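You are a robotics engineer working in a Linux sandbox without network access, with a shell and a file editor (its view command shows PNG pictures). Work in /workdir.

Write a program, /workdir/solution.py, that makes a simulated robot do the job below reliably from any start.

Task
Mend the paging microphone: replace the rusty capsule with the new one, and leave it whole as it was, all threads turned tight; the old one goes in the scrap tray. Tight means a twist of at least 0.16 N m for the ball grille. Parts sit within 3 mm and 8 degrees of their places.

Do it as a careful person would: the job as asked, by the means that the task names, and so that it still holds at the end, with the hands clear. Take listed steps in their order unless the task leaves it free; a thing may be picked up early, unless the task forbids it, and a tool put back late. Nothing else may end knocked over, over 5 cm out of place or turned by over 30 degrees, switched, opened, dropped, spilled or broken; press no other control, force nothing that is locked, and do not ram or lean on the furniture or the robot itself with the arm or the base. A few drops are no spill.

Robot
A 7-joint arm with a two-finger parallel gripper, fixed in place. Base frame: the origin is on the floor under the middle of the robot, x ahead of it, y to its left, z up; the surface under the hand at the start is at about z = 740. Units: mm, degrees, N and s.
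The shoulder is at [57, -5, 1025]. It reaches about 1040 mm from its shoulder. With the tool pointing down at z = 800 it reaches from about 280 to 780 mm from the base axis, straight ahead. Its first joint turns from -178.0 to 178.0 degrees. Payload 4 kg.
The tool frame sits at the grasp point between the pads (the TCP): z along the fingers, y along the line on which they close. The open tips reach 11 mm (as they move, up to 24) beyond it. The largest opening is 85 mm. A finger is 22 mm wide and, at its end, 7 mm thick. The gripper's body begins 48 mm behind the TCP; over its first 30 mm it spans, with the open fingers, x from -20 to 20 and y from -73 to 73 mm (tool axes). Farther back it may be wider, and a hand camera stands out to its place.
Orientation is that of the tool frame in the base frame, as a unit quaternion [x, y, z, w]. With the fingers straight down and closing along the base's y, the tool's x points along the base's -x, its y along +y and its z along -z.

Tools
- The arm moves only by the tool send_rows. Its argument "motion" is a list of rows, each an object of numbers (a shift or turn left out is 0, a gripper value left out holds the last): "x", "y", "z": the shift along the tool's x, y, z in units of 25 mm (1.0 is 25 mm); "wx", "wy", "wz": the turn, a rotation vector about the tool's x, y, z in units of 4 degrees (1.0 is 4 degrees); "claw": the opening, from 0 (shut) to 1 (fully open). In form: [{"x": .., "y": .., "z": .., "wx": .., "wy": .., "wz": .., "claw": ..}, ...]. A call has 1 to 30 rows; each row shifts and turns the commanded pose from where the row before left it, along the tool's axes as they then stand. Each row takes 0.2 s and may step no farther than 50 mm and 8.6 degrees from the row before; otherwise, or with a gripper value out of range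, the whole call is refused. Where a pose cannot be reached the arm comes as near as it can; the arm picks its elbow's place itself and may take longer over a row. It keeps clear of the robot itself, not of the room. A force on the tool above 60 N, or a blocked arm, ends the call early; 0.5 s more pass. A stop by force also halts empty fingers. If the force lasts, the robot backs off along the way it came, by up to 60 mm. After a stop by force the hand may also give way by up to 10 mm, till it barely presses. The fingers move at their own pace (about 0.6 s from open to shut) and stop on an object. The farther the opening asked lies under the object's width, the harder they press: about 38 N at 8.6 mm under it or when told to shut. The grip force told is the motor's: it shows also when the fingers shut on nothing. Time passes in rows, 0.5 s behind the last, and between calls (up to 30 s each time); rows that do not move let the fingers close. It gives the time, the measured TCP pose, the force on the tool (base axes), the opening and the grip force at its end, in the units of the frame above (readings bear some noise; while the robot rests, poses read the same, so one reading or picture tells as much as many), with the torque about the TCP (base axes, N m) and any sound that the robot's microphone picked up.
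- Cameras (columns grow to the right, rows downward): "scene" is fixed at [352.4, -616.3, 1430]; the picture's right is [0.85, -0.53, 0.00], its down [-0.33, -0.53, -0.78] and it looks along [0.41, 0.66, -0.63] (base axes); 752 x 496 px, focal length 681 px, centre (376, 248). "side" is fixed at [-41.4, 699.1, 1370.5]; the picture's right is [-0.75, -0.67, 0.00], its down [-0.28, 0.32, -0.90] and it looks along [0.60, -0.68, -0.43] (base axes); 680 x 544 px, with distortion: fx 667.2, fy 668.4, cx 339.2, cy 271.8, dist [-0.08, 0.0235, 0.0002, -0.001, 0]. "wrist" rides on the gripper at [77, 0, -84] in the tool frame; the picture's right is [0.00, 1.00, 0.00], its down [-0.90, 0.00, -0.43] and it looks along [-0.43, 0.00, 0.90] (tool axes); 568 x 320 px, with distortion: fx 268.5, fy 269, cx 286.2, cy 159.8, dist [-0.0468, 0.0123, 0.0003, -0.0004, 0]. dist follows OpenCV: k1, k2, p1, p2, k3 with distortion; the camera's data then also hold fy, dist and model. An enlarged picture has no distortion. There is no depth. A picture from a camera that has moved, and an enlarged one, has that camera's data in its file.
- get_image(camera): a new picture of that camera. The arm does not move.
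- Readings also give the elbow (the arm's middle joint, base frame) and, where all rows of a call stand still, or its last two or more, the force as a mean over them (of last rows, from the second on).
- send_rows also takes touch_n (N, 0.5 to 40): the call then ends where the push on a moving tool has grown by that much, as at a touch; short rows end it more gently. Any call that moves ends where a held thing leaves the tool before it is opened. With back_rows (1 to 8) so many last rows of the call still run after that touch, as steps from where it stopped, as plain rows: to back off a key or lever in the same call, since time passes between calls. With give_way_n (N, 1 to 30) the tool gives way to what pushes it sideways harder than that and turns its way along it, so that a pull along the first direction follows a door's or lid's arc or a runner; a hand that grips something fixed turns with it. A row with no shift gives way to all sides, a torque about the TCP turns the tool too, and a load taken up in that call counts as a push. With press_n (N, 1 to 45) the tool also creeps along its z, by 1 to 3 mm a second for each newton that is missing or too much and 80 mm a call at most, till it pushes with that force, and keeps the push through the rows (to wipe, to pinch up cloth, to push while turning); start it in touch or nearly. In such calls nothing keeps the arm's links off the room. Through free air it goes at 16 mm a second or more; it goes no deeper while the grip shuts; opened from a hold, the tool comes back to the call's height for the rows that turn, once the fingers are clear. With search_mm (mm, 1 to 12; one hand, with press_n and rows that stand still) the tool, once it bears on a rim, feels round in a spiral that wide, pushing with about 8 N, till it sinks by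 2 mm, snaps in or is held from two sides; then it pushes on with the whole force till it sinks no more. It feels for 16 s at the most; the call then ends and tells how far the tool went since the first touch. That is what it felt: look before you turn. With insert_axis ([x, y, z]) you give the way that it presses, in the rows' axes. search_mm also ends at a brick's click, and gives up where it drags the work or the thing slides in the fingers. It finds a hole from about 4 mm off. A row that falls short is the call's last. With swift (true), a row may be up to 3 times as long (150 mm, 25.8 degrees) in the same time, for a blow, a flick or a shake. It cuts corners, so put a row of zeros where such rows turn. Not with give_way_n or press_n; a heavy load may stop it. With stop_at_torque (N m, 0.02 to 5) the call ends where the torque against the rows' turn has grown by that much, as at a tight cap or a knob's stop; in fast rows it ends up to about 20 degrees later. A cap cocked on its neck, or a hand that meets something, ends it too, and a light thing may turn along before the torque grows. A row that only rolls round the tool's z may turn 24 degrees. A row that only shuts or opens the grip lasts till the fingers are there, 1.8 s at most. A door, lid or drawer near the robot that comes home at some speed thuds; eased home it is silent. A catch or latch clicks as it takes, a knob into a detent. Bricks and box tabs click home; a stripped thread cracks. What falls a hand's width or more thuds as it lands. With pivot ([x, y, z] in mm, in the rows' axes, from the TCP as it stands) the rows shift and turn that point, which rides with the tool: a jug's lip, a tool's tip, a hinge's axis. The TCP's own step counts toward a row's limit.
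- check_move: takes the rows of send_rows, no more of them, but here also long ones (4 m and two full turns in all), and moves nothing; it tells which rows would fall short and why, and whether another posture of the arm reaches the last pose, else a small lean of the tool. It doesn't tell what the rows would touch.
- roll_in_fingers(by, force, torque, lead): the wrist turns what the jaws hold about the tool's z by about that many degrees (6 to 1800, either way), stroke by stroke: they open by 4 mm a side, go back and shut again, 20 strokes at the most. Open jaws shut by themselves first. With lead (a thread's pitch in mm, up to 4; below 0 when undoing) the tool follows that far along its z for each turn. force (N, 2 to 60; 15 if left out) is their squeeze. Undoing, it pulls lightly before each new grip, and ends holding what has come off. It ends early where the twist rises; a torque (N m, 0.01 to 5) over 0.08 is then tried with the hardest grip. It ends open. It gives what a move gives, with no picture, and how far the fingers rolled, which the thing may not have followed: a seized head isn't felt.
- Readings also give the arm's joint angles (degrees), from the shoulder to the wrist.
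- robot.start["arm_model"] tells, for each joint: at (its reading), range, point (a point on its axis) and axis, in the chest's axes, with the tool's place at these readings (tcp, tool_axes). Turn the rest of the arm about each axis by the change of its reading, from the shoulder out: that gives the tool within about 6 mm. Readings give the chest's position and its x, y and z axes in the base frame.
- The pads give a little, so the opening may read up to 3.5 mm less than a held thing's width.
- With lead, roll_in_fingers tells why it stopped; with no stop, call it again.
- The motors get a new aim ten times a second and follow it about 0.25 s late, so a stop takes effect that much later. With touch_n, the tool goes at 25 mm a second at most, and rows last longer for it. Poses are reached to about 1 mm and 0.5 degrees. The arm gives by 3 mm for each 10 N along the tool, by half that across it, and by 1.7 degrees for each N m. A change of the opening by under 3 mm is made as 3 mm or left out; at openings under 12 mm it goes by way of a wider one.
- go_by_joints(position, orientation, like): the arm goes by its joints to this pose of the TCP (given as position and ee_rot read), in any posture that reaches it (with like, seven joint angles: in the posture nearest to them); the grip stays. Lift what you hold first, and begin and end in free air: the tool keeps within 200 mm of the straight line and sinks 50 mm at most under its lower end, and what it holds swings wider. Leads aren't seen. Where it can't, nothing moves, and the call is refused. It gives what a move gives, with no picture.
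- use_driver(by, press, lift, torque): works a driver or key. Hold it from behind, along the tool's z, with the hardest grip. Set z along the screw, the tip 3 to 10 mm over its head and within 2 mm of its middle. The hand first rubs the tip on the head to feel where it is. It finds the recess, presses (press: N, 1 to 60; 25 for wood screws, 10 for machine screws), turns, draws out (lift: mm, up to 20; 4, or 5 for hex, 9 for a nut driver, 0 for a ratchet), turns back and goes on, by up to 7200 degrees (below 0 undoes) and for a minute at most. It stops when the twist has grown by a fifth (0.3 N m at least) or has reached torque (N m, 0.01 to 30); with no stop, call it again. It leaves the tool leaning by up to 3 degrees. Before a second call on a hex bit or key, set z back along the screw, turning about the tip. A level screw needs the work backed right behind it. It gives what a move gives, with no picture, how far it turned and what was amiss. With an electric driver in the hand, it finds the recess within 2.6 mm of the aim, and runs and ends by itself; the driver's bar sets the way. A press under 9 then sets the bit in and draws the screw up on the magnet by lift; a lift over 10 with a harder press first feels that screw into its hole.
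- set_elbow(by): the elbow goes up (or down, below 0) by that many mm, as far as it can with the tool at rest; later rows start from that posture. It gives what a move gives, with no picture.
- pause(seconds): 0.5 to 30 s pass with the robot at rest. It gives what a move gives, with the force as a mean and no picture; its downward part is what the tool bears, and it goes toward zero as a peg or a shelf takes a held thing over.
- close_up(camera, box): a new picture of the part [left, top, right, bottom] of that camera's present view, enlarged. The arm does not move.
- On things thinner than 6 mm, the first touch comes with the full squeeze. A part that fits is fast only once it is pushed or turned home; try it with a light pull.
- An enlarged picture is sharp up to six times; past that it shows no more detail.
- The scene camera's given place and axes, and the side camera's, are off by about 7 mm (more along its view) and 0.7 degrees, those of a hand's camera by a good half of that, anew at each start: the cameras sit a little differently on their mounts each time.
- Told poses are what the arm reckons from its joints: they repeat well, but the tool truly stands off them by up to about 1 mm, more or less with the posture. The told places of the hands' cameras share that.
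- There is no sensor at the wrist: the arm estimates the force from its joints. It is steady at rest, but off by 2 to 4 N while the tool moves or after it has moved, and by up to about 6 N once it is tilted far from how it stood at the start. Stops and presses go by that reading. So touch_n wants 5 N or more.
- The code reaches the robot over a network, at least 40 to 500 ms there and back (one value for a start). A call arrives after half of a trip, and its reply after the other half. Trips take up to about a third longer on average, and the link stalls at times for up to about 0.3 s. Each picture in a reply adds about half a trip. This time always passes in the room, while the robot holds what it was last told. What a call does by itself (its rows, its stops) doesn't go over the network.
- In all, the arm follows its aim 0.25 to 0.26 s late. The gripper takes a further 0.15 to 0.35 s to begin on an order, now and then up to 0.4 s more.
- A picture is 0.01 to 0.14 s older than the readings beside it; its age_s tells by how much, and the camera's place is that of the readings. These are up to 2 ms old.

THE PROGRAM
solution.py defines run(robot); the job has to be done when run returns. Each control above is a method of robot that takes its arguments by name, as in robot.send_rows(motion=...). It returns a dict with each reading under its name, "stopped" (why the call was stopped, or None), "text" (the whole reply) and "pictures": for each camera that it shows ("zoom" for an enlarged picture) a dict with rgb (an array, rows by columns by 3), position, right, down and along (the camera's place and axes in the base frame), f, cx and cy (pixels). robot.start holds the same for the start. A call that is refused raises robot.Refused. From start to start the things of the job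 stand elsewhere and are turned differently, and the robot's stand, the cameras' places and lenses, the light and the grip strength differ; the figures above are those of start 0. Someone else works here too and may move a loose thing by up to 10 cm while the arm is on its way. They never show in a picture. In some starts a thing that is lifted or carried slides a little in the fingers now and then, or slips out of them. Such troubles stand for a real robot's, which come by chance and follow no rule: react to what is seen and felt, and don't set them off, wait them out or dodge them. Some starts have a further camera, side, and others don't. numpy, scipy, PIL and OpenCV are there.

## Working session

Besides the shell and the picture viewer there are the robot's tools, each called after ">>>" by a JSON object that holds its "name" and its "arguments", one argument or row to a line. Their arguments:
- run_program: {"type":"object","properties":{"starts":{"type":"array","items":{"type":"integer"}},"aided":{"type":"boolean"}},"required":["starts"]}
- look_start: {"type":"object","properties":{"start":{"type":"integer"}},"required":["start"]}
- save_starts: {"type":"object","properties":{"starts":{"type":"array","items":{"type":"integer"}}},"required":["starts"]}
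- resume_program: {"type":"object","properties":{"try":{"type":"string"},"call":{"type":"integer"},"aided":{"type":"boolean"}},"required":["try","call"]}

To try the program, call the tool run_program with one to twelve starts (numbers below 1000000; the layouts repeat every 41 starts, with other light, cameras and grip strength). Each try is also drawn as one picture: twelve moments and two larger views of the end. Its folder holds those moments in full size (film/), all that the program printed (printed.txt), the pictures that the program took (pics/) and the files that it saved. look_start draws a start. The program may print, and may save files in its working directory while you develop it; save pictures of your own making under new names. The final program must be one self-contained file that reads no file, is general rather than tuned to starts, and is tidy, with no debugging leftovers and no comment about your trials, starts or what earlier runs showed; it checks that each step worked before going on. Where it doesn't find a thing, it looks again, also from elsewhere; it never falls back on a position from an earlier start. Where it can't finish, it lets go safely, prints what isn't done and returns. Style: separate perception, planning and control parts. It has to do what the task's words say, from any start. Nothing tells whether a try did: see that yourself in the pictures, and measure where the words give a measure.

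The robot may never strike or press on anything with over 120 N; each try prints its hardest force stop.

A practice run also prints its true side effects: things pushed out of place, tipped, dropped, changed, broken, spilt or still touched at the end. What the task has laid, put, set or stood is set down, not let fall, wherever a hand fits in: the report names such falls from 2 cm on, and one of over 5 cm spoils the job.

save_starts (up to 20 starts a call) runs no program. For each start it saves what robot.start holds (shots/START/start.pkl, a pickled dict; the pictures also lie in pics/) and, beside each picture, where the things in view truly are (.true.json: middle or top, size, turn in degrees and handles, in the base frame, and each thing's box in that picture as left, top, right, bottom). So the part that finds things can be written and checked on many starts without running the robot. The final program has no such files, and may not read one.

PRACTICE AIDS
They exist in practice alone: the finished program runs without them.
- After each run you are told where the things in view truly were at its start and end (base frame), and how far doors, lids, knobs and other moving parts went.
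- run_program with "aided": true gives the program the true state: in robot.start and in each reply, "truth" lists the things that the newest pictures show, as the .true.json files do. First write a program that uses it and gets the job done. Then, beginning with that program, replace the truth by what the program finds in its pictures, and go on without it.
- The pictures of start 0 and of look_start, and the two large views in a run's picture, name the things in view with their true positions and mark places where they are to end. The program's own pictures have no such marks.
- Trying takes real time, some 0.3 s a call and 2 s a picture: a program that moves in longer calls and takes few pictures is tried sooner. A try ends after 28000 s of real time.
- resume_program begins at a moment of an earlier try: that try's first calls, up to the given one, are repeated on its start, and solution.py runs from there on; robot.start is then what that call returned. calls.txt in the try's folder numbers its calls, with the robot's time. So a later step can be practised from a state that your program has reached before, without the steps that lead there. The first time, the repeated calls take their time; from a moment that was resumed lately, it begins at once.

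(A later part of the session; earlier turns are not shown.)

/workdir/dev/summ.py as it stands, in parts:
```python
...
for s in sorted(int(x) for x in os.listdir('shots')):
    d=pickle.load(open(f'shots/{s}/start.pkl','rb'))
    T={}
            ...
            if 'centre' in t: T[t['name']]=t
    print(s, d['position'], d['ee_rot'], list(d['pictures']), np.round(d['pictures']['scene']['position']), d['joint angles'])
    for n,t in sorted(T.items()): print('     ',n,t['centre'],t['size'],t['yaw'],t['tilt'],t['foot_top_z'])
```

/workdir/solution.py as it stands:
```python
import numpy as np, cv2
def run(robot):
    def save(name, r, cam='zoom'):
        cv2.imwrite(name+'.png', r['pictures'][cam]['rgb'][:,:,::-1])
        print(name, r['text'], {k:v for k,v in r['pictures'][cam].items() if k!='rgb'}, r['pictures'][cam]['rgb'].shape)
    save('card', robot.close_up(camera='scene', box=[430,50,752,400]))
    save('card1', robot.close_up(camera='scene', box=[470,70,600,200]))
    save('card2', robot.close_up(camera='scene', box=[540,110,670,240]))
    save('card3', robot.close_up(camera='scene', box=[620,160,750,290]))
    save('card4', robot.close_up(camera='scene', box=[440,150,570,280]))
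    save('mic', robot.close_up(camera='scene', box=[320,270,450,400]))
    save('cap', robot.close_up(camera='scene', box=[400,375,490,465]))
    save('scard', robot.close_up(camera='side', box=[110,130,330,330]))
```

View /workdir/dev/m.png

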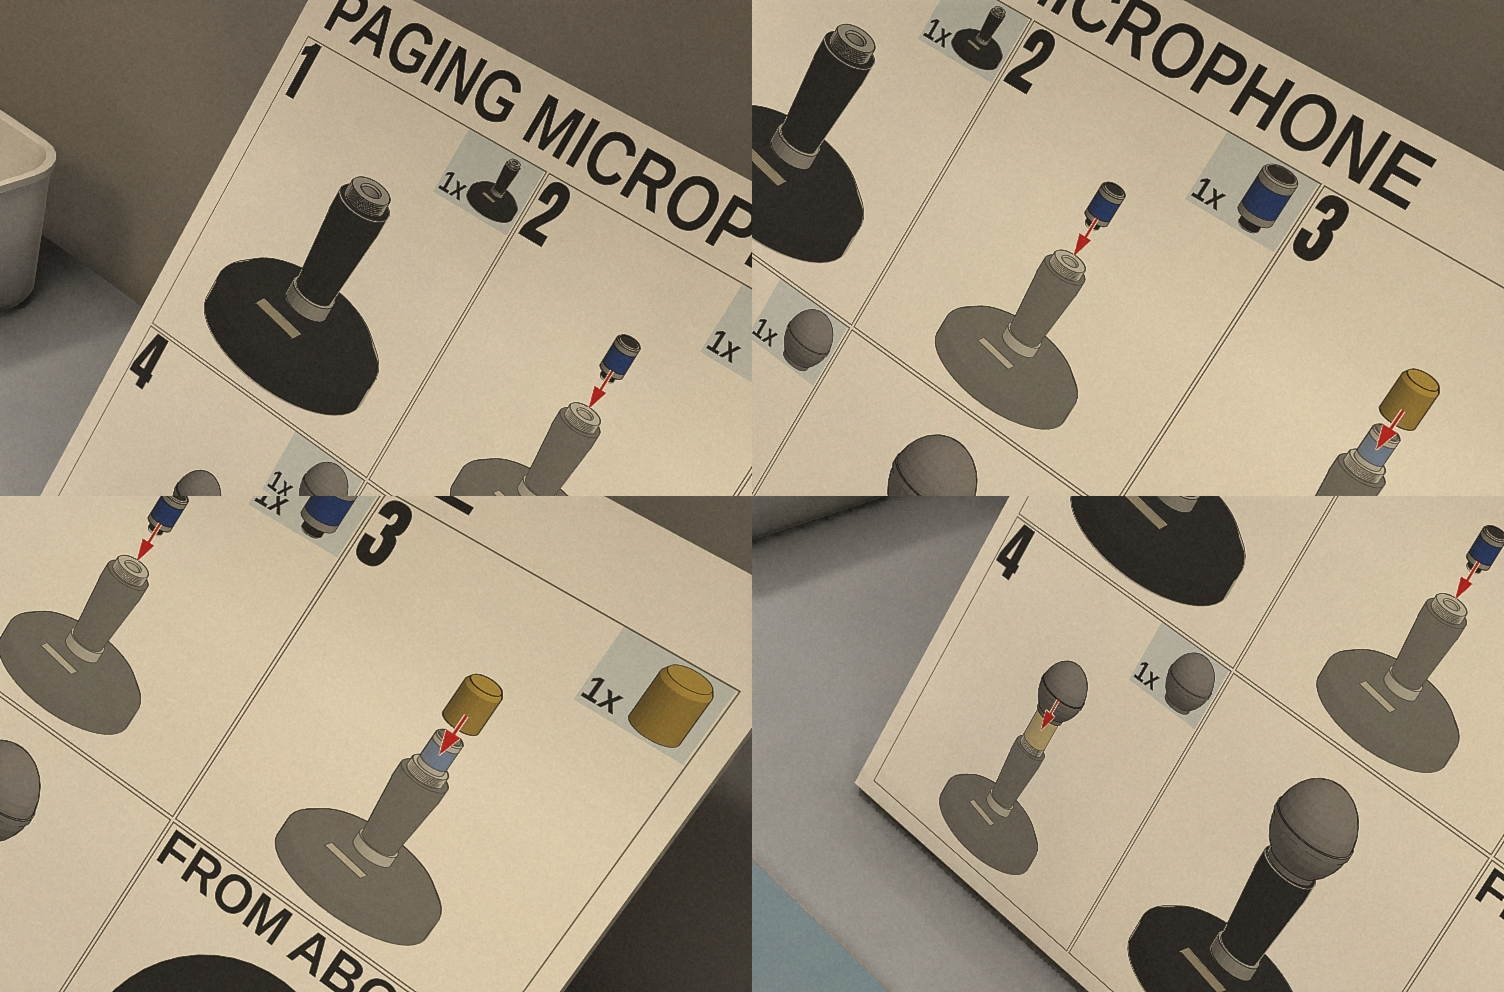

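View /workdir/dev/m2.png

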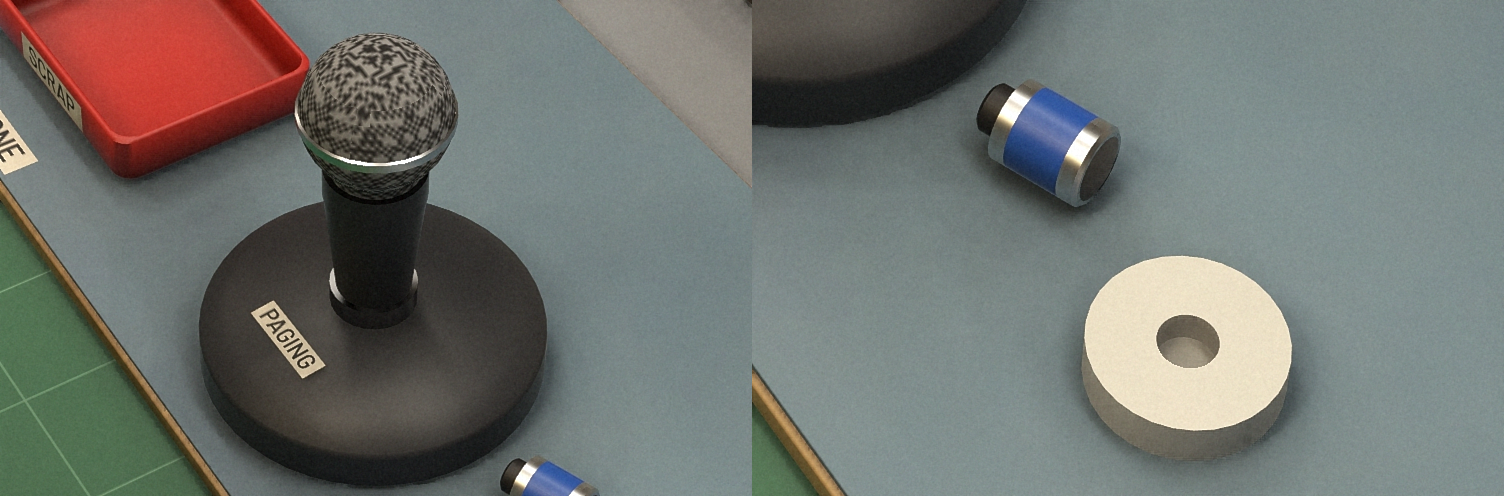

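```bash
cd /workdir; cat > dev/mont.py <<'E'
import pickle,cv2,numpy as np,sys
def tile(ims,n,w):
    ims=[cv2.resize(i,(w,int(w*ims[0].shape[0]/ims[0].shape[1])),interpolation=cv2.INTER_AREA) for i in ims]
    while len(ims)%n: ims.append(ims[0]*0)
    return np.vstack([np.hstack(ims[i:i+n]) for i in range(0,len(ims),n)])
if __name__=='__main__':
  for cam in ['scene','wrist','side']:
    for k in range(2):
        ims=[]
        for s in range(20*k,20*k+20):
            d=pickle.load(open(f'shots/{s}/start.pkl','rb'))
            im=d['pictures'][cam]['rgb'][:,:,::-1].copy()
            cv2.putText(im,str(s),(5,40),0,1.3,(0,255,255),3)
            ims.append(im)
        cv2.imwrite(f'dev/{cam}{k}.png',tile(ims,4,470))
E
python3 dev/mont.py
```

```text
(no output)
```

View /workdir/dev/scene0.png

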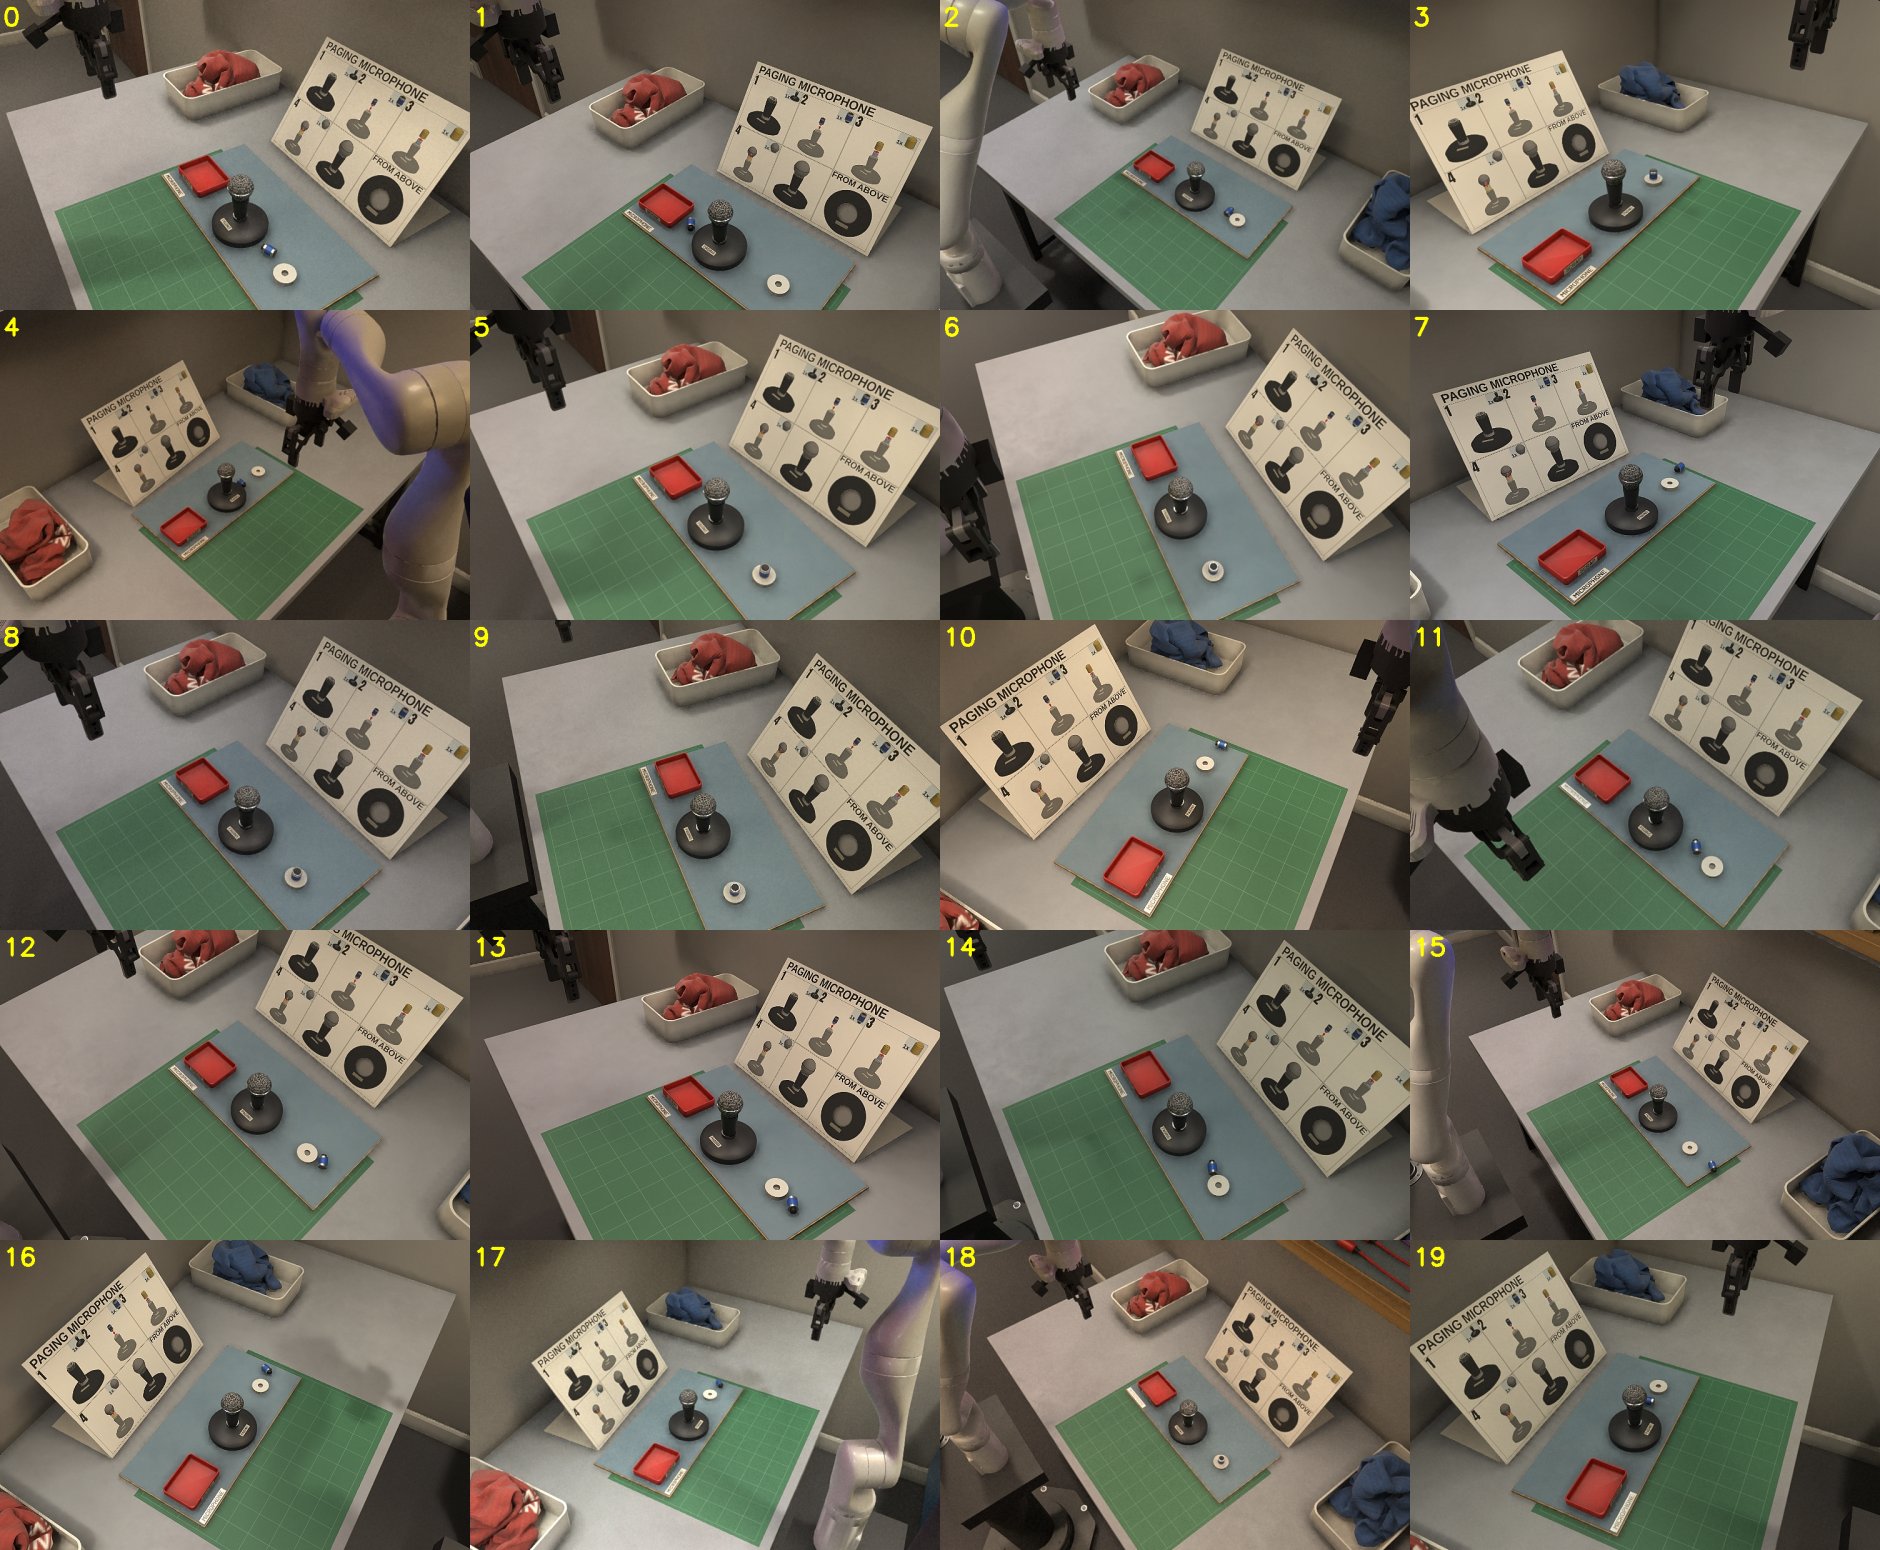

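View /workdir/dev/scene1.png

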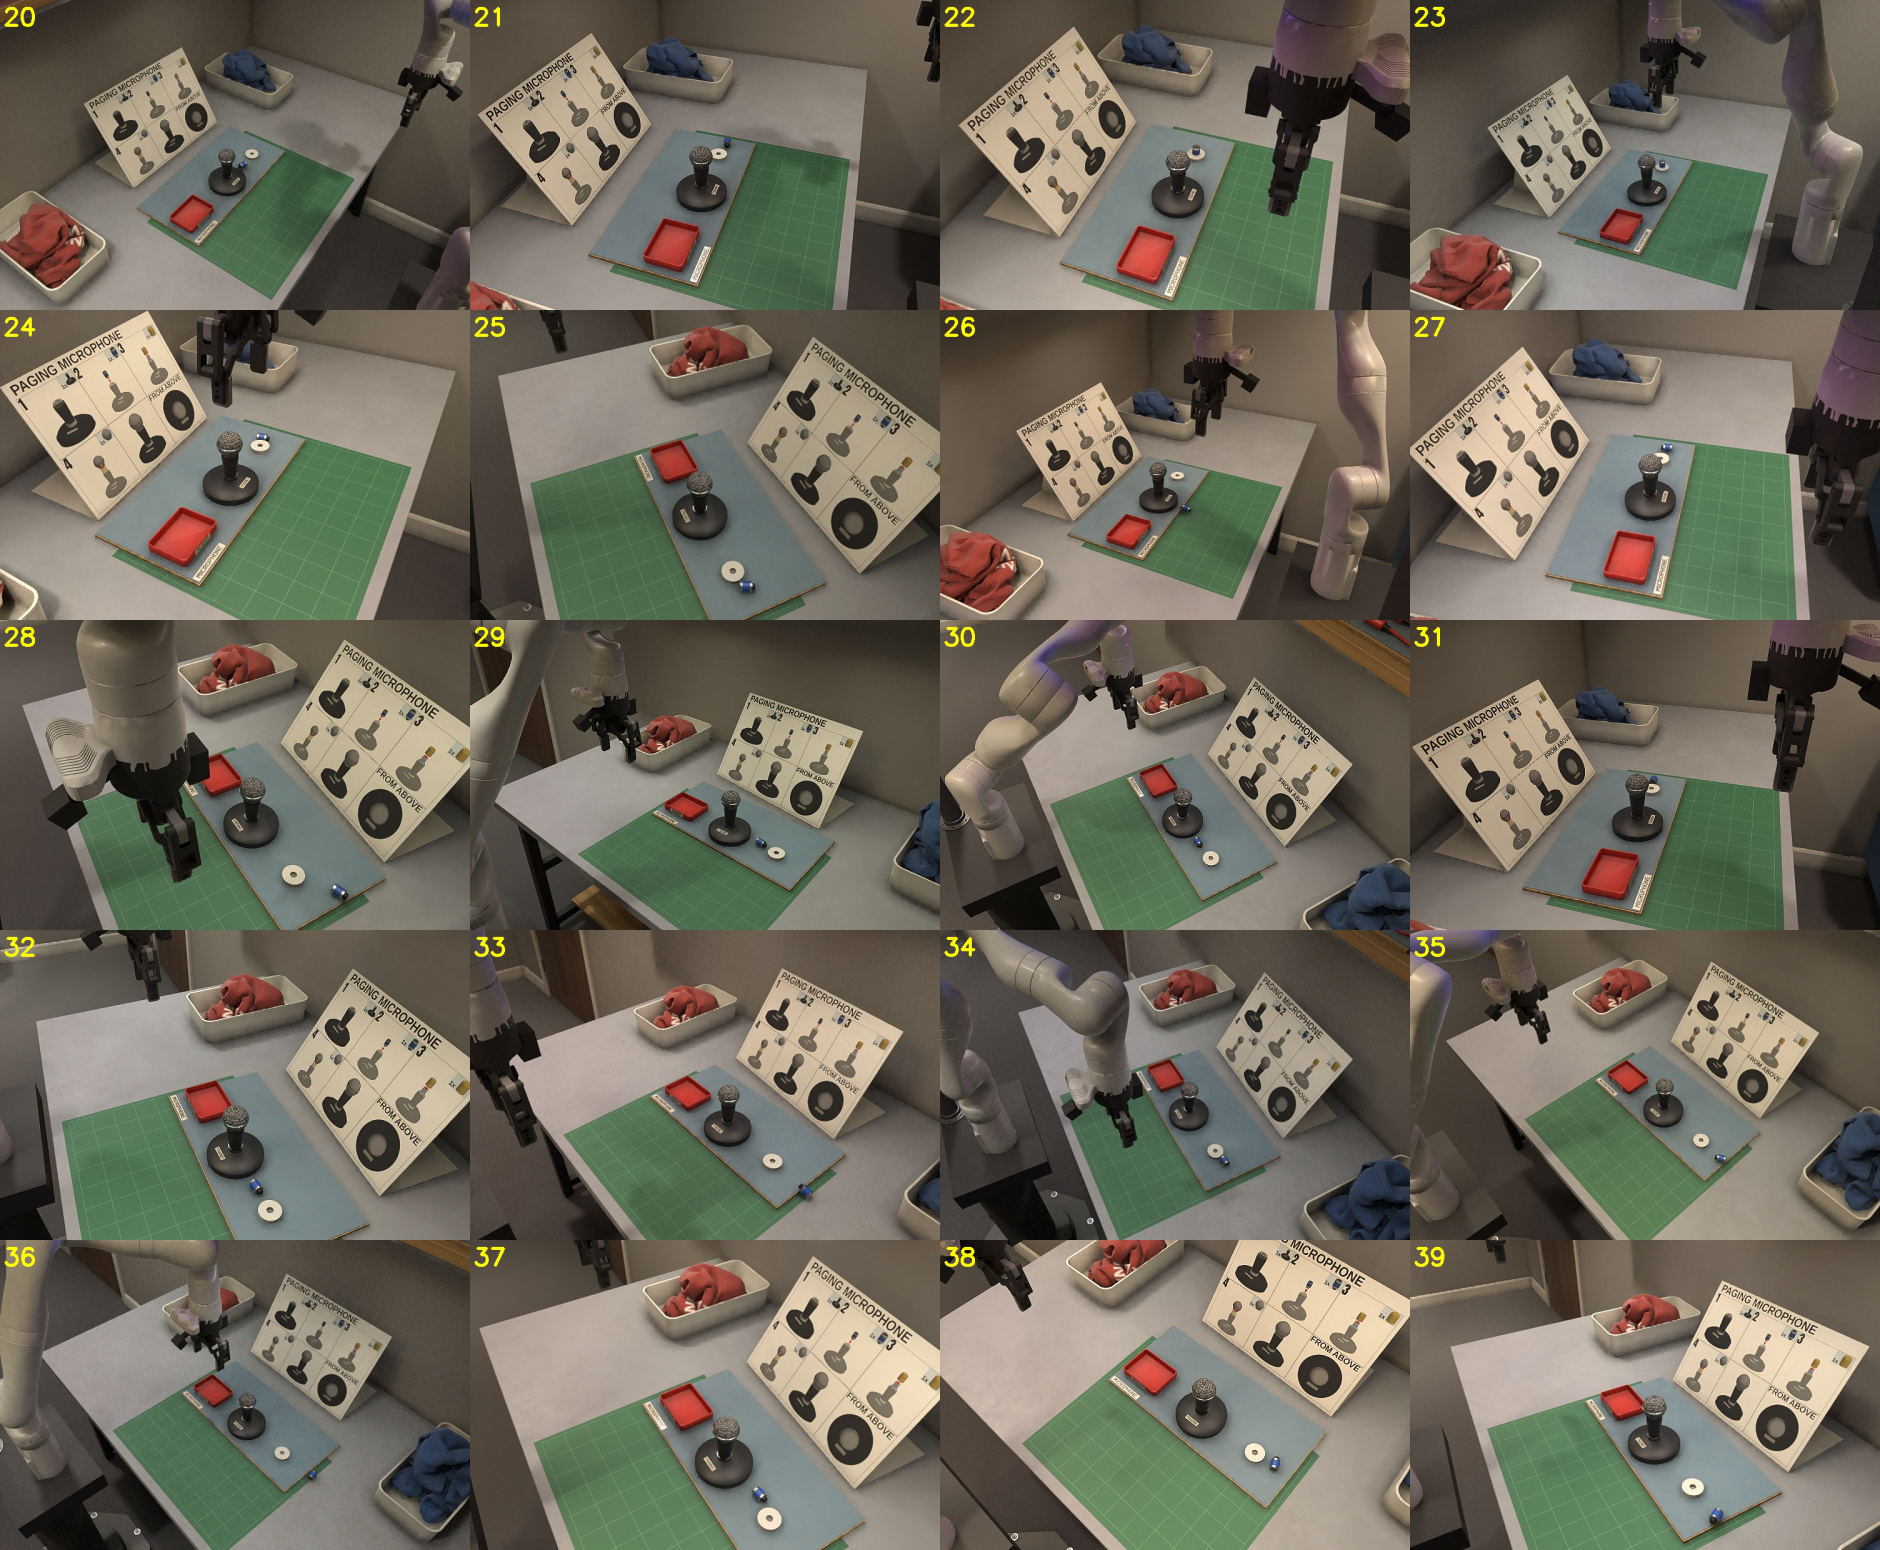

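```bash
cd /workdir; cat > dev/lib0.py <<'E'
import numpy as np, cv2, pickle, time
from scipy.spatial.transform import Rotation as Rot
def down(yaw=0.0):
    return Rot.from_euler('z',yaw,degrees=True)*Rot.from_quat([0,1,0,0])
class Arm:
    def __init__(s,robot):
        s.r=robot; s.last=robot.start; s.n=0
    @property
    def p(s): return np.array(s.last['position'],float)
    @property
    def R(s): return Rot.from_quat(s.last['ee_rot'])
    def do(s,name,quiet=False,**k):
        r=getattr(s.r,name)(**k)
        if 'position' in r: s.last=r
        if not quiet:
            kk={a:b for a,b in k.items() if a!='motion'}
            extra=[l for l in r['text'].split('\n') if not l.startswith(('t:','position','ee_rot','force:','ft_torque','gripper_w','finger_f','joint ang','elbow','chest'))]
            print(name,kk,'t',r.get('t'),'p',r.get('position'),'rv',np.round((s.R*down().inv()).as_rotvec(degrees=True),1),'F',r.get('force'),'T',r.get('ft_torque'),'w',r.get('gripper_width'),r.get('finger_force'),'q',r.get('joint angles'),'stop',r.get('stopped'),extra,list(r.get('pictures',{})))
        return r
    def rows(s,p,R=None,claw=None,step=30,turn=8,p0=None,R0=None):
        p0=s.p if p0 is None else p0; R0=s.R if R0 is None else R0
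        R=R0 if R is None else R
        d=np.array(p,float)-p0; rv=(R0.inv()*R).as_rotvec(degrees=True)
        n=max(1,int(np.ceil(max(np.linalg.norm(d)/step,np.linalg.norm(rv)/turn))))
        out=[]
        for i in range(n):
            Ri=R0*Rot.from_rotvec(rv*i/n,degrees=True)
            t=Ri.inv().apply(d/n)/25; w=rv/n/4
            row=dict(zip(['x','y','z','wx','wy','wz'],map(float,[*t,*w])))
            if claw is not None: row['claw']=float(claw)
            out.append(row)
        return out
    def move(s,p,R=None,claw=None,step=30,turn=8,**k):
        rows=s.rows(p,R,claw,step,turn)
        while rows:
            r=s.do('send_rows',motion=rows[:30],**k); rows=rows[30:]
            if r['stopped']: break
        return r
    def grip(s,mm): return s.do('send_rows',motion=[{'claw':mm/85}])
    def pic(s,name,cam='wrist',box=None):
        r=s.r.get_image(camera=cam) if box is None else s.r.close_up(camera=cam,box=[int(b) for b in box])
        pc=r['pictures'][cam if box is None else 'zoom']
        cv2.imwrite(name+'.png',pc['rgb'][:,:,::-1]); pickle.dump(dict(pic=pc,last={k:v for k,v in s.last.items() if k!='pictures'},truth=r.get('truth')),open(name+'.pkl','wb'))
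        if 'truth' in r: s.truth=r['truth']
        return pc
    def zoom(s,name,cam,P,half):
        c=s.r.start['pictures'][cam] if cam!='wrist' else s.wristcam()
        d=np.array(P,float)-c['position']; z=d@c['along']
        u=c['cx']+c['f']*(d@c['right'])/z; v=c['cy']+c['f']*(d@c['down'])/z; h=half*c['f']/z
        H,W=s.r.start['pictures'][cam]['rgb'].shape[:2]
        return s.pic(name,cam,[max(0,u-h),max(0,v-h),min(W,u+h),min(H,v+h)])
    def wristcam(s):
        c=dict(s.c0) if hasattr(s,'c0') else None
        if c is None:
            c=dict(s.r.get_image(camera='wrist')['pictures']['wrist'])
            c['position']=s.R.inv().apply(c['position']-s.p)
            for k in ('right','down','along'): c[k]=s.R.inv().apply(c[k])
            s.c0=dict(c)
        c['position']=s.R.apply(c['position'])+s.p
        for k in ('right','down','along'): c[k]=s.R.apply(c[k])
        return c
def thing(truth,name):
    T=truth['things'] if isinstance(truth,dict) else truth
    for t in T:
        if t['name']==name and 'centre' in t: return t
def show(truth):
    T=truth['things'] if isinstance(truth,dict) else truth
    for t in T: print('   truth',{k:v for k,v in t.items() if k!='box'})
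E
cat > dev/e1.py <<'E'
def run(robot):
    a=Arm(robot); print(robot.start['truth'])
    g=np.array(thing(robot.start['truth'],'ball grille')['centre'])
    a.move(g+[0,0,130],down(),claw=1)
    a.pic('w0')
    a.move(g+[0,0,60],down())
    a.pic('w1')
    a.move(g+[0,0,5],down())
    a.pic('w2')
    a.grip(0)
    a.pic('w3'); a.zoom('s3','scene',g,70); show(a.truth)
    r=a.do('roll_in_fingers',by=-1800,force=40,lead=-1.0)
    print(r['text'])
    a.pic('w4'); show(a.truth); a.zoom('s4','scene',g,70); show(a.truth)
E
cat dev/lib0.py dev/e1.py > solution.py
```

```text
(no output)
```

>>> {"name": "run_program", "arguments": {
  "starts": [5],
  "aided": true
}}

```text
start 5: the program ran to its end; ended at 87 s after 12 calls; force stops 0; side effects: none; picture: runs/004_start5/film.png
truly, at the start (base frame, mm): new capsule middle [690.0, -270.0, 769.0], turned -90.0 degrees; ball grille middle [685.0, -120.0, 863.0], turned -90.0 degrees; scrap tray top [690.0, 50.0, 753.0], turned -90.0 degrees; scrap tray middle [690.0, 50.0, 760.0], turned -90.0 degrees; paging microphone middle [685.0, -120.0, 797.0], turned -90.0 degrees
truly, at the end (base frame, mm): new capsule middle [690.0, -270.0, 769.0], turned -90.0 degrees; ball grille middle [685.0, -120.0, 865.0], turned -99.0 degrees; scrap tray top [690.0, 50.0, 753.0], turned -90.0 degrees; paging microphone middle [685.0, -120.0, 797.0], turned -90.0 degrees; microphone board middle [730.0, -120.0, 744.0], turned -90.0 degrees; capsule holder middle [690.0, -270.0, 754.0], turned -90.0 degrees; scrap tray middle [690.0, 50.0, 760.0], turned -90.0 degrees; microphone leaflet middle [987.0, -114.0, 873.0], turned -85.0 degrees
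, -157.0, 1249.9]
chest position: [-0.2, 0.0, 1024.7]
chest axes: [[1.0, 0.0, 0.0], [0.0, 1.0, 0.0], [0.0, 0.0, 1.0]]
fingers rolled: -711.0
strokes: 6
   truth {'name': 'new capsule', 'centre': [690.0, -270.0, 769.0], 'size': [20.0, 20.0, 31.0], 'yaw': -90.0, 'tilt': 0, 'foot_top_z': [753.0, 784.0]}
   truth {'name': 'ball grille', 'centre': [685.0, -120.0, 865.0], 'size': [52.0, 52.0, 48.0], 'yaw': -99.0, 'tilt': 0, 'foot_top_z': [841.0, 890.0]}
   truth {'name': 'scrap tray', 'top': [690.0, 50.0, 753.0], 'size': [104.0, 79.0], 'yaw': -90.0}
   truth {'name': 'paging microphone', 'centre': [685.0, -120.0, 797.0], 'size': [120.0, 120.0, 97.0], 'yaw': -90.0, 'tilt': 0, 'foot_top_z': [749.0, 846.0]}
   truth {'name': 'microphone board', 'centre': [730.0, -120.0, 744.0], 'size': [480.0, 240.0, 9.0], 'yaw': -90.0, 'tilt': 0, 'foot_top_z': [740.0, 749.0]}
   truth {'name': 'capsule holder', 'centre': [690.0, -270.0, 754.0], 'size': [44.0, 44.0, 11.0], 'yaw': -90.0, 'tilt': 0, 'foot_top_z': [749.0, 760.0]}
   truth {'name': 'scrap tray', 'centre': [690.0, 50.0, 760.0], 'size': [110.0, 85.0, 22.0], 'yaw': -90.0, 'tilt': 0, 'foot_top_z': [749.0, 771.0]}
   truth {'name': 'microphone leaflet', 'centre': [987.0, -114.0, 873.0], 'size': [420.0, 193.0, 265.0], 'yaw': -85.0, 'tilt': 0, 'foot_top_z': [740.0, 1005.0]}
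   truth {'name': 'new capsule', 'centre': [690.0, -270.0, 769.0], 'size': [20.0, 20.0, 31.0], 'yaw': -90.0, 'tilt': 0, 'foot_top_z': [753.0, 784.0]}
   truth {'name': 'ball grille', 'centre': [685.0, -120.0, 865.0], 'size': [52.0, 52.0, 48.0], 'yaw': -99.0, 'tilt': 0, 'foot_top_z': [841.0, 890.0]}
   truth {'name': 'scrap tray', 'top': [690.0, 50.0, 753.0], 'size': [104.0, 79.0], 'yaw': -90.0}
   truth {'name': 'paging microphone', 'centre': [685.0, -120.0, 797.0], 'size': [120.0, 120.0, 97.0], 'yaw': -90.0, 'tilt': 0, 'foot_top_z': [749.0, 846.0]}
   truth {'name': 'microphone board', 'centre': [730.0, -120.0, 744.0], 'size': [480.0, 240.0, 9.0], 'yaw': -90.0, 'tilt': 0, 'foot_top_z': [740.0, 749.0]}
   truth {'name': 'capsule holder', 'centre': [690.0, -270.0, 754.0], 'size': [44.0, 44.0, 11.0], 'yaw': -90.0, 'tilt': 0, 'foot_top_z': [749.0, 760.0]}
   truth {'name': 'scrap tray', 'centre': [690.0, 50.0, 760.0], 'size': [110.0, 85.0, 22.0], 'yaw': -90.0, 'tilt': 0, 'foot_top_z': [749.0, 771.0]}
   truth {'name': 'microphone leaflet', 'centre': [987.0, -114.0, 873.0], 'size': [420.0, 193.0, 265.0], 'yaw': -85.0, 'tilt': 0, 'foot_top_z': [740.0, 1005.0]}
```

```bash
cd /workdir; grep -v truth runs/004_start5/printed.txt | cut -c1-700; cat > dev/mm.py <<'E'
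import sys,cv2,numpy as np
# usage: mm.py out cols width files...
out,n,w=sys.argv[1],int(sys.argv[2]),int(sys.argv[3]); ims=[]
h=None
for f in sys.argv[4:]:
    im=cv2.imread(f)
    if im is None: print('missing',f); continue
    if h is None: h=int(w*im.shape[0]/im.shape[1])
    s=min(w/im.shape[1],h/im.shape[0]); im=cv2.resize(im,None,fx=s,fy=s,interpolation=cv2.INTER_AREA if s<1 else cv2.INTER_CUBIC)
    c=np.zeros((h,w,3),np.uint8); c[:min(h,im.shape[0]),:min(w,im.shape[1])]=im[:h,:w]
    cv2.putText(c,'/'.join(f.split('/')[-2:])[-34:-4],(4,16),0,0.5,(0,255,255),1); ims.append(c)
while len(ims)%n: ims.append(ims[0]*0)
cv2.imwrite(out,np.vstack([np.hstack(ims[i:i+n]) for i in range(0,len(ims),n)]))
E
cd runs/004_start5; python3 ../../dev/mm.py ../../dev/m.png 3 568 w0.png w1.png w2.png w3.png s3.png s4.png
```

```text
[{'name': 'new capsule', 'centre': [690.0, -270.0, 769.0], 'size': [20.0, 20.0, 31.0], 'yaw': -90.0, 'tilt': 0, 'foot_top_z': [753.0, 784.0]}, {'name': 'ball grille', 'centre': [685.0, -120.0, 863.0], 'size': [52.0, 52.0, 48.0], 'yaw': -90.0, 'tilt': 0, 'foot_top_z': [839.0, 888.0]}, {'name': 'scrap tray', 'top': [690.0, 50.0, 753.0], 'size': [104.0, 79.0], 'yaw': -90.0}, {'name': 'scrap tray', 'centre': [690.0, 50.0, 760.0], 'size': [110.0, 85.0, 22.0], 'yaw': -90.0, 'tilt': 0, 'foot_top_z': [749.0, 771.0]}, {'name': 'paging microphone', 'centre': [685.0, -120.0, 797.0], 'size': [120.0, 120.0, 97.0], 'yaw': -90.0, 'tilt': 0, 'foot_top_z': [749.0, 846.0]}]
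send_rows {} t 2.7 p [685.0, -120.0, 993.5] rv [0.2 0.2 0.1] F [0.6, 1.9, -0.1] T [-0.38, 0.04, -0.02] w 85.2 0.0 q [-23.9, 56.8, -51.5, 36.7, 41.1, 97.5, 175.9] stop None ["joints allow a turn about the tool's z of: [360.0, 0.0]"] []
send_rows {} t 4.3 p [685.5, -121.1, 922.9] rv [-0.2 -0.2  0.1] F [0.3, 0.4, 0.0] T [-0.02, 0.05, 0.13] w 85.2 0.0 q [-27.0, 58.8, -50.5, 48.3, 41.7, 86.4, 171.9] stop None ["joints allow a turn about the tool's z of: [360.0, -10.0]"] []
send_rows {} t 5.7 p [685.3, -119.6, 868.0] rv [-0.3  0.  -0.3] F [0.5, 0.6, 0.0] T [-0.13, -0.03, 0.11] w 85.2 0.0 q [-28.2, 62.0, -50.6, 53.5, 44.1, 80.2, 168.7] stop None ["joints allow a turn about the tool's z of: [360.0, -10.0]"] []
send_rows {} t 8.1 p [685.2, -119.1, 868.1] rv [-0.2  0.  -0.3] F [0.8, 0.4, -0.7] T [-0.08, 0.04, 0.09] w 51.6 32.9 q [-28.3, 62.0, -50.7, 53.6, 44.0, 80.2, 168.7] stop None ['mean force: [0.69, 0.63, -0.58]', "joints allow a turn about the tool's z of: [360.0, -10.0]"] []
roll_in_fingers {'by': -1800, 'force': 40, 'lead': -1.0} t 86.3 p [684.7, -119.2, 872.1] rv [ 0.2 -0.2 -9.9] F [0.6, 1.0, -0.1] T [-0.09, 0.02, 0.09] w 64.4 0.1 q [-25.1, 58.1, -38.1, 54.0, 32.3, 76.4, 164.5] stop None ['mean force: [0.63, 1.01, -0.15]', 'fingers rolled: -711.0', 'strokes: 6'] []
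t: 86.3
position: [684.7, -119.2, 872.1]
ee_rot: [0.086, 0.996, 0.002, 0.002]
force: [0.6, 1.0, -0.1]
mean force: [0.63, 1.01, -0.15]
ft_torque: [-0.09, 0.02, 0.09]
gripper_width: 64.4
finger_force: 0.1
joint angles: [-25.1, 58.1, -38.1, 54.0, 32.3, 76.4, 164.5]
elbow: [379.1, -157.0, 1249.9]
chest position: [-0.2, 0.0, 1024.7]
chest axes: [[1.0, 0.0, 0.0], [0.0, 1.0, 0.0], [0.0, 0.0, 1.0]]
fingers rolled: -711.0
strokes: 6
```

View /workdir/dev/m.png

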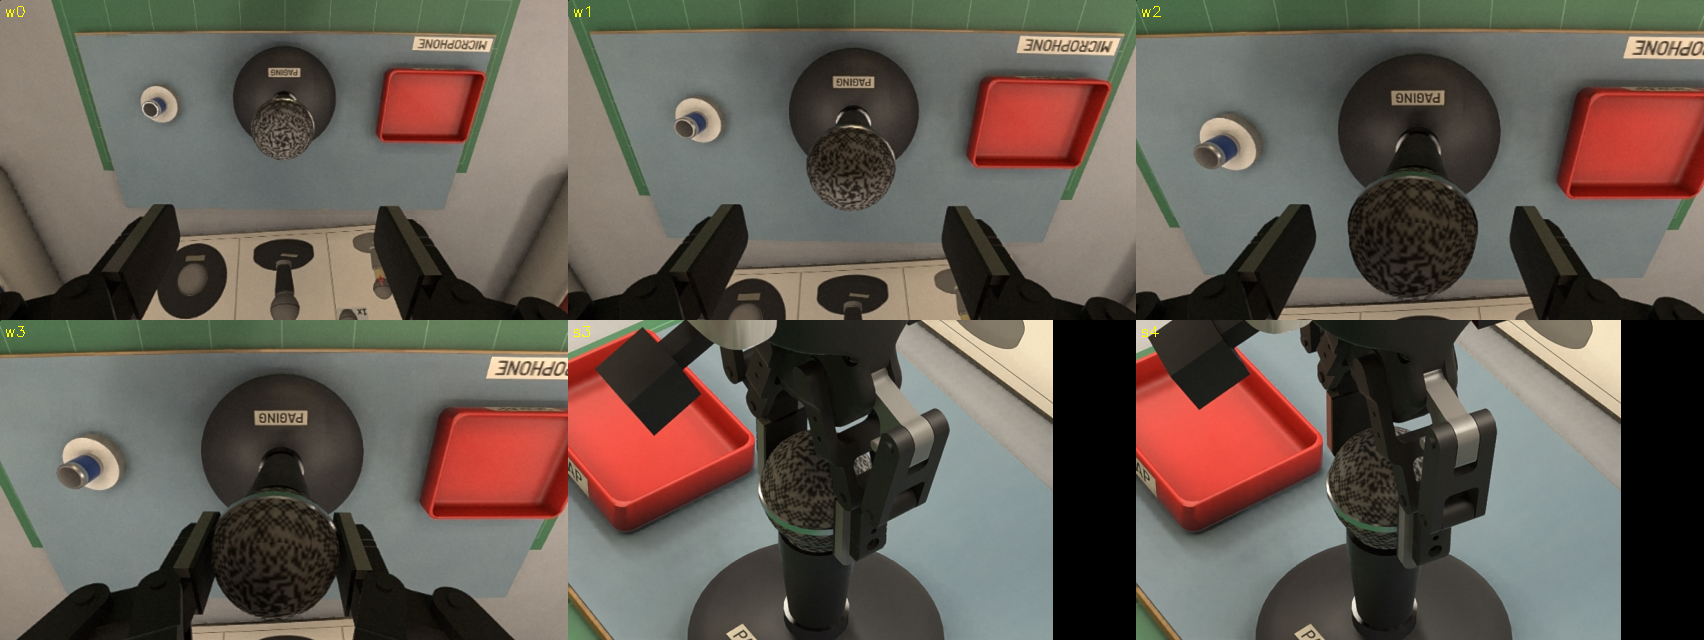

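```bash
cd /workdir; cat runs/004_start5/calls.txt; cat > dev/e2.py <<'E'
def run(robot):
    a=Arm(robot)
    g=np.array([685,-120,863.])
    for i in range(3):
        r=a.do('roll_in_fingers',by=-1800,force=40,lead=-1.0)
        a.pic(f'w4{i}'); show([thing(a.truth,'ball grille')])
        if r['gripper_width']<55: break
    a.move(a.p+[0,0,50],step=10,touch_n=10)
    a.pic('w5'); a.zoom('s5','scene',g,70); a.zoom('d5','side',g,70); show(a.truth)
E
cat dev/lib0.py dev/e2.py > solution.py
```

```text
1 2.7 s send_rows
2 2.9 s get_image
3 4.3 s send_rows
4 4.5 s get_image
5 5.7 s send_rows
6 5.8 s get_image
7 8.1 s send_rows
8 8.3 s get_image
9 8.6 s close_up
10 86.3 s roll_in_fingers
11 86.5 s get_image
12 86.8 s close_up
```

>>> {"name": "resume_program", "arguments": {
  "try": "004_start5",
  "call": 10,
  "aided": true
}}

```text
start 5: the program crashed; ended at 142 s after 4 calls; force stops 0; side effects: paging grille is still touched; picture: runs/005_start5/film.png
truly, at the start (base frame, mm): new capsule middle [690.0, -270.0, 769.0], turned -90.0 degrees; ball grille middle [685.0, -120.0, 863.0], turned -90.0 degrees; scrap tray top [690.0, 50.0, 753.0], turned -90.0 degrees; scrap tray middle [690.0, 50.0, 760.0], turned -90.0 degrees; paging microphone middle [685.0, -120.0, 797.0], turned -90.0 degrees
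truly, at the end (base frame, mm): foam liner middle [685.0, -120.0, 860.0], turned -90.0 degrees; new capsule middle [690.0, -270.0, 769.0], turned -90.0 degrees; ball grille middle [684.0, -119.0, 921.0], turned 71.0 degrees; scrap tray top [690.0, 50.0, 753.0], turned -90.0 degrees; paging microphone middle [685.0, -120.0, 797.0], turned -90.0 degrees; microphone board middle [730.0, -120.0, 744.0], turned -90.0 degrees; capsule holder middle [690.0, -270.0, 754.0], turned -90.0 degrees; scrap tray middle [690.0, 50.0, 760.0], turned -90.0 degrees; microphone leaflet middle [987.0, -114.0, 873.0], turned -85.0 degrees
roll_in_fingers {'by': -1800, 'force': 40, 'lead': -1.0} t 138.6 p [683.8, -118.9, 879.6] rv [ -0.2   0.  -20.1] F [-0.2, 0.5, -1.7] T [0.06, -0.22, 0.08] w 51.6 32.7 q [-23.2, 56.6, -33.1, 53.3, 28.1, 76.7, 156.2] stop it has come off its thread and is still held ['fingers rolled: -530.0', 'strokes: 4', 'stopped: it has come off its thread and is still held'] []
   truth {'name': 'ball grille', 'centre': [684.0, -119.0, 872.0], 'size': [52.0, 52.0, 48.0], 'yaw': 71.0, 'tilt': 1, 'foot_top_z': [847.0, 897.0]}
send_rows {'touch_n': 10} t 141.6 p [683.8, -118.8, 929.3] rv [ -0.1   0.  -20.1] F [-0.2, 1.0, -2.0] T [-0.11, -0.08, 0.07] w 51.6 32.2 q [-22.4, 54.4, -33.6, 48.1, 27.1, 83.5, 157.7] stop None ["joints allow a turn about the tool's z of: [360.0, -20.0]"] []
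Traceback (most recent call last):
  File "solution.py", line 77, in run
    a.pic('w5'); a.zoom('s5','scene',g,70); a.zoom('d5','side',g,70); show(a.truth)
                 ~~~~~~^^^^^^^^^^^^^^^^^^^
  File "solution.py", line 47, in zoom
    c=s.r.start['pictures'][cam] if cam!='wrist' else s.wristcam()
      ~~~~~~~~~~~~~~~~~~~~~^^^^^
KeyError: 'scene'
```

```bash
cd /workdir; ls runs
```

```text
003_start0
004_start5
005_start5
```

```bash
cd /workdir; python3 - <<'E'
s=open('dev/lib0.py').read()
s=s.replace("c=s.r.start['pictures'][cam] if cam!='wrist' else s.wristcam()","c=s.fixedcam(cam) if cam!='wrist' else s.wristcam()")
s=s.replace("H,W=s.r.start['pictures'][cam]['rgb'].shape[:2]","H,W=c['rgb'].shape[:2]")
s=s.replace("    def wristcam(s):","""    def fixedcam(s,cam):
        if not hasattr(s,'fc'): s.fc=dict(s.r.start.get('pictures',{}))
        if cam not in s.fc: s.fc[cam]=s.r.get_image(camera=cam)['pictures'][cam]
        return s.fc[cam]
    def wristcam(s):""")
s=s.replace("def show(truth):\n    T=truth['things'] if isinstance(truth,dict) else truth\n    for t in T: print('   truth',{k:v for k,v in t.items() if k!='box'})",
"def show(truth):\n    T=truth['things'] if isinstance(truth,dict) else truth\n    for t in T:\n        if t and 'centre' in t and not any(w in t['name'] for w in ('tray','board','leaflet','holder')): print('   truth',*t.values())")
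s=s.replace("'chest'))]","'chest','joints allow','mean force','stopped'))]")
open('dev/lib0.py','w').write(s)
E
cat runs/005_start5/calls.txt | tail -5; cat > dev/e3.py <<'E'
def run(robot):
    a=Arm(robot)
    g=np.array([685,-120,863.])
    a.zoom('s5','scene',g,70); a.zoom('d5','side',g,70); show(a.truth)
    a.move([550,-60,930],down())
    a.move([550,-60,790])
    a.zoom('s6','scene',a.p,70); show(a.truth)
    a.move([550,-60,750],step=5,touch_n=6)
    a.pic('w6');show(a.truth)
    a.grip(85)
    a.move([550,-60,930],down())
    a.zoom('s7','scene',[550,-60,770],70); show(a.truth)
    a.move([685,-120,930],down())
    a.pic('w8'); a.zoom('z8','wrist',[685,-120,855],40); show(a.truth)
    a.move([685,-120,875],down(),claw=50/85)
    a.zoom('z9','wrist',[685,-120,855],40)
    for w in (36,32,28,24):
        a.grip(w)
    a.zoom('z10','wrist',[685,-120,855],40)
    a.move([685,-120,915],step=4)
    a.pic('w11'); a.zoom('z11','wrist',[685,-120,875],50); a.zoom('s11','scene',g,70); show(a.truth)
E
cat dev/lib0.py dev/e3.py > solution.py
```

```text
10 86.3 s roll_in_fingers
11 138.6 s roll_in_fingers
12 138.8 s get_image
13 141.6 s send_rows
14 141.8 s get_image
```

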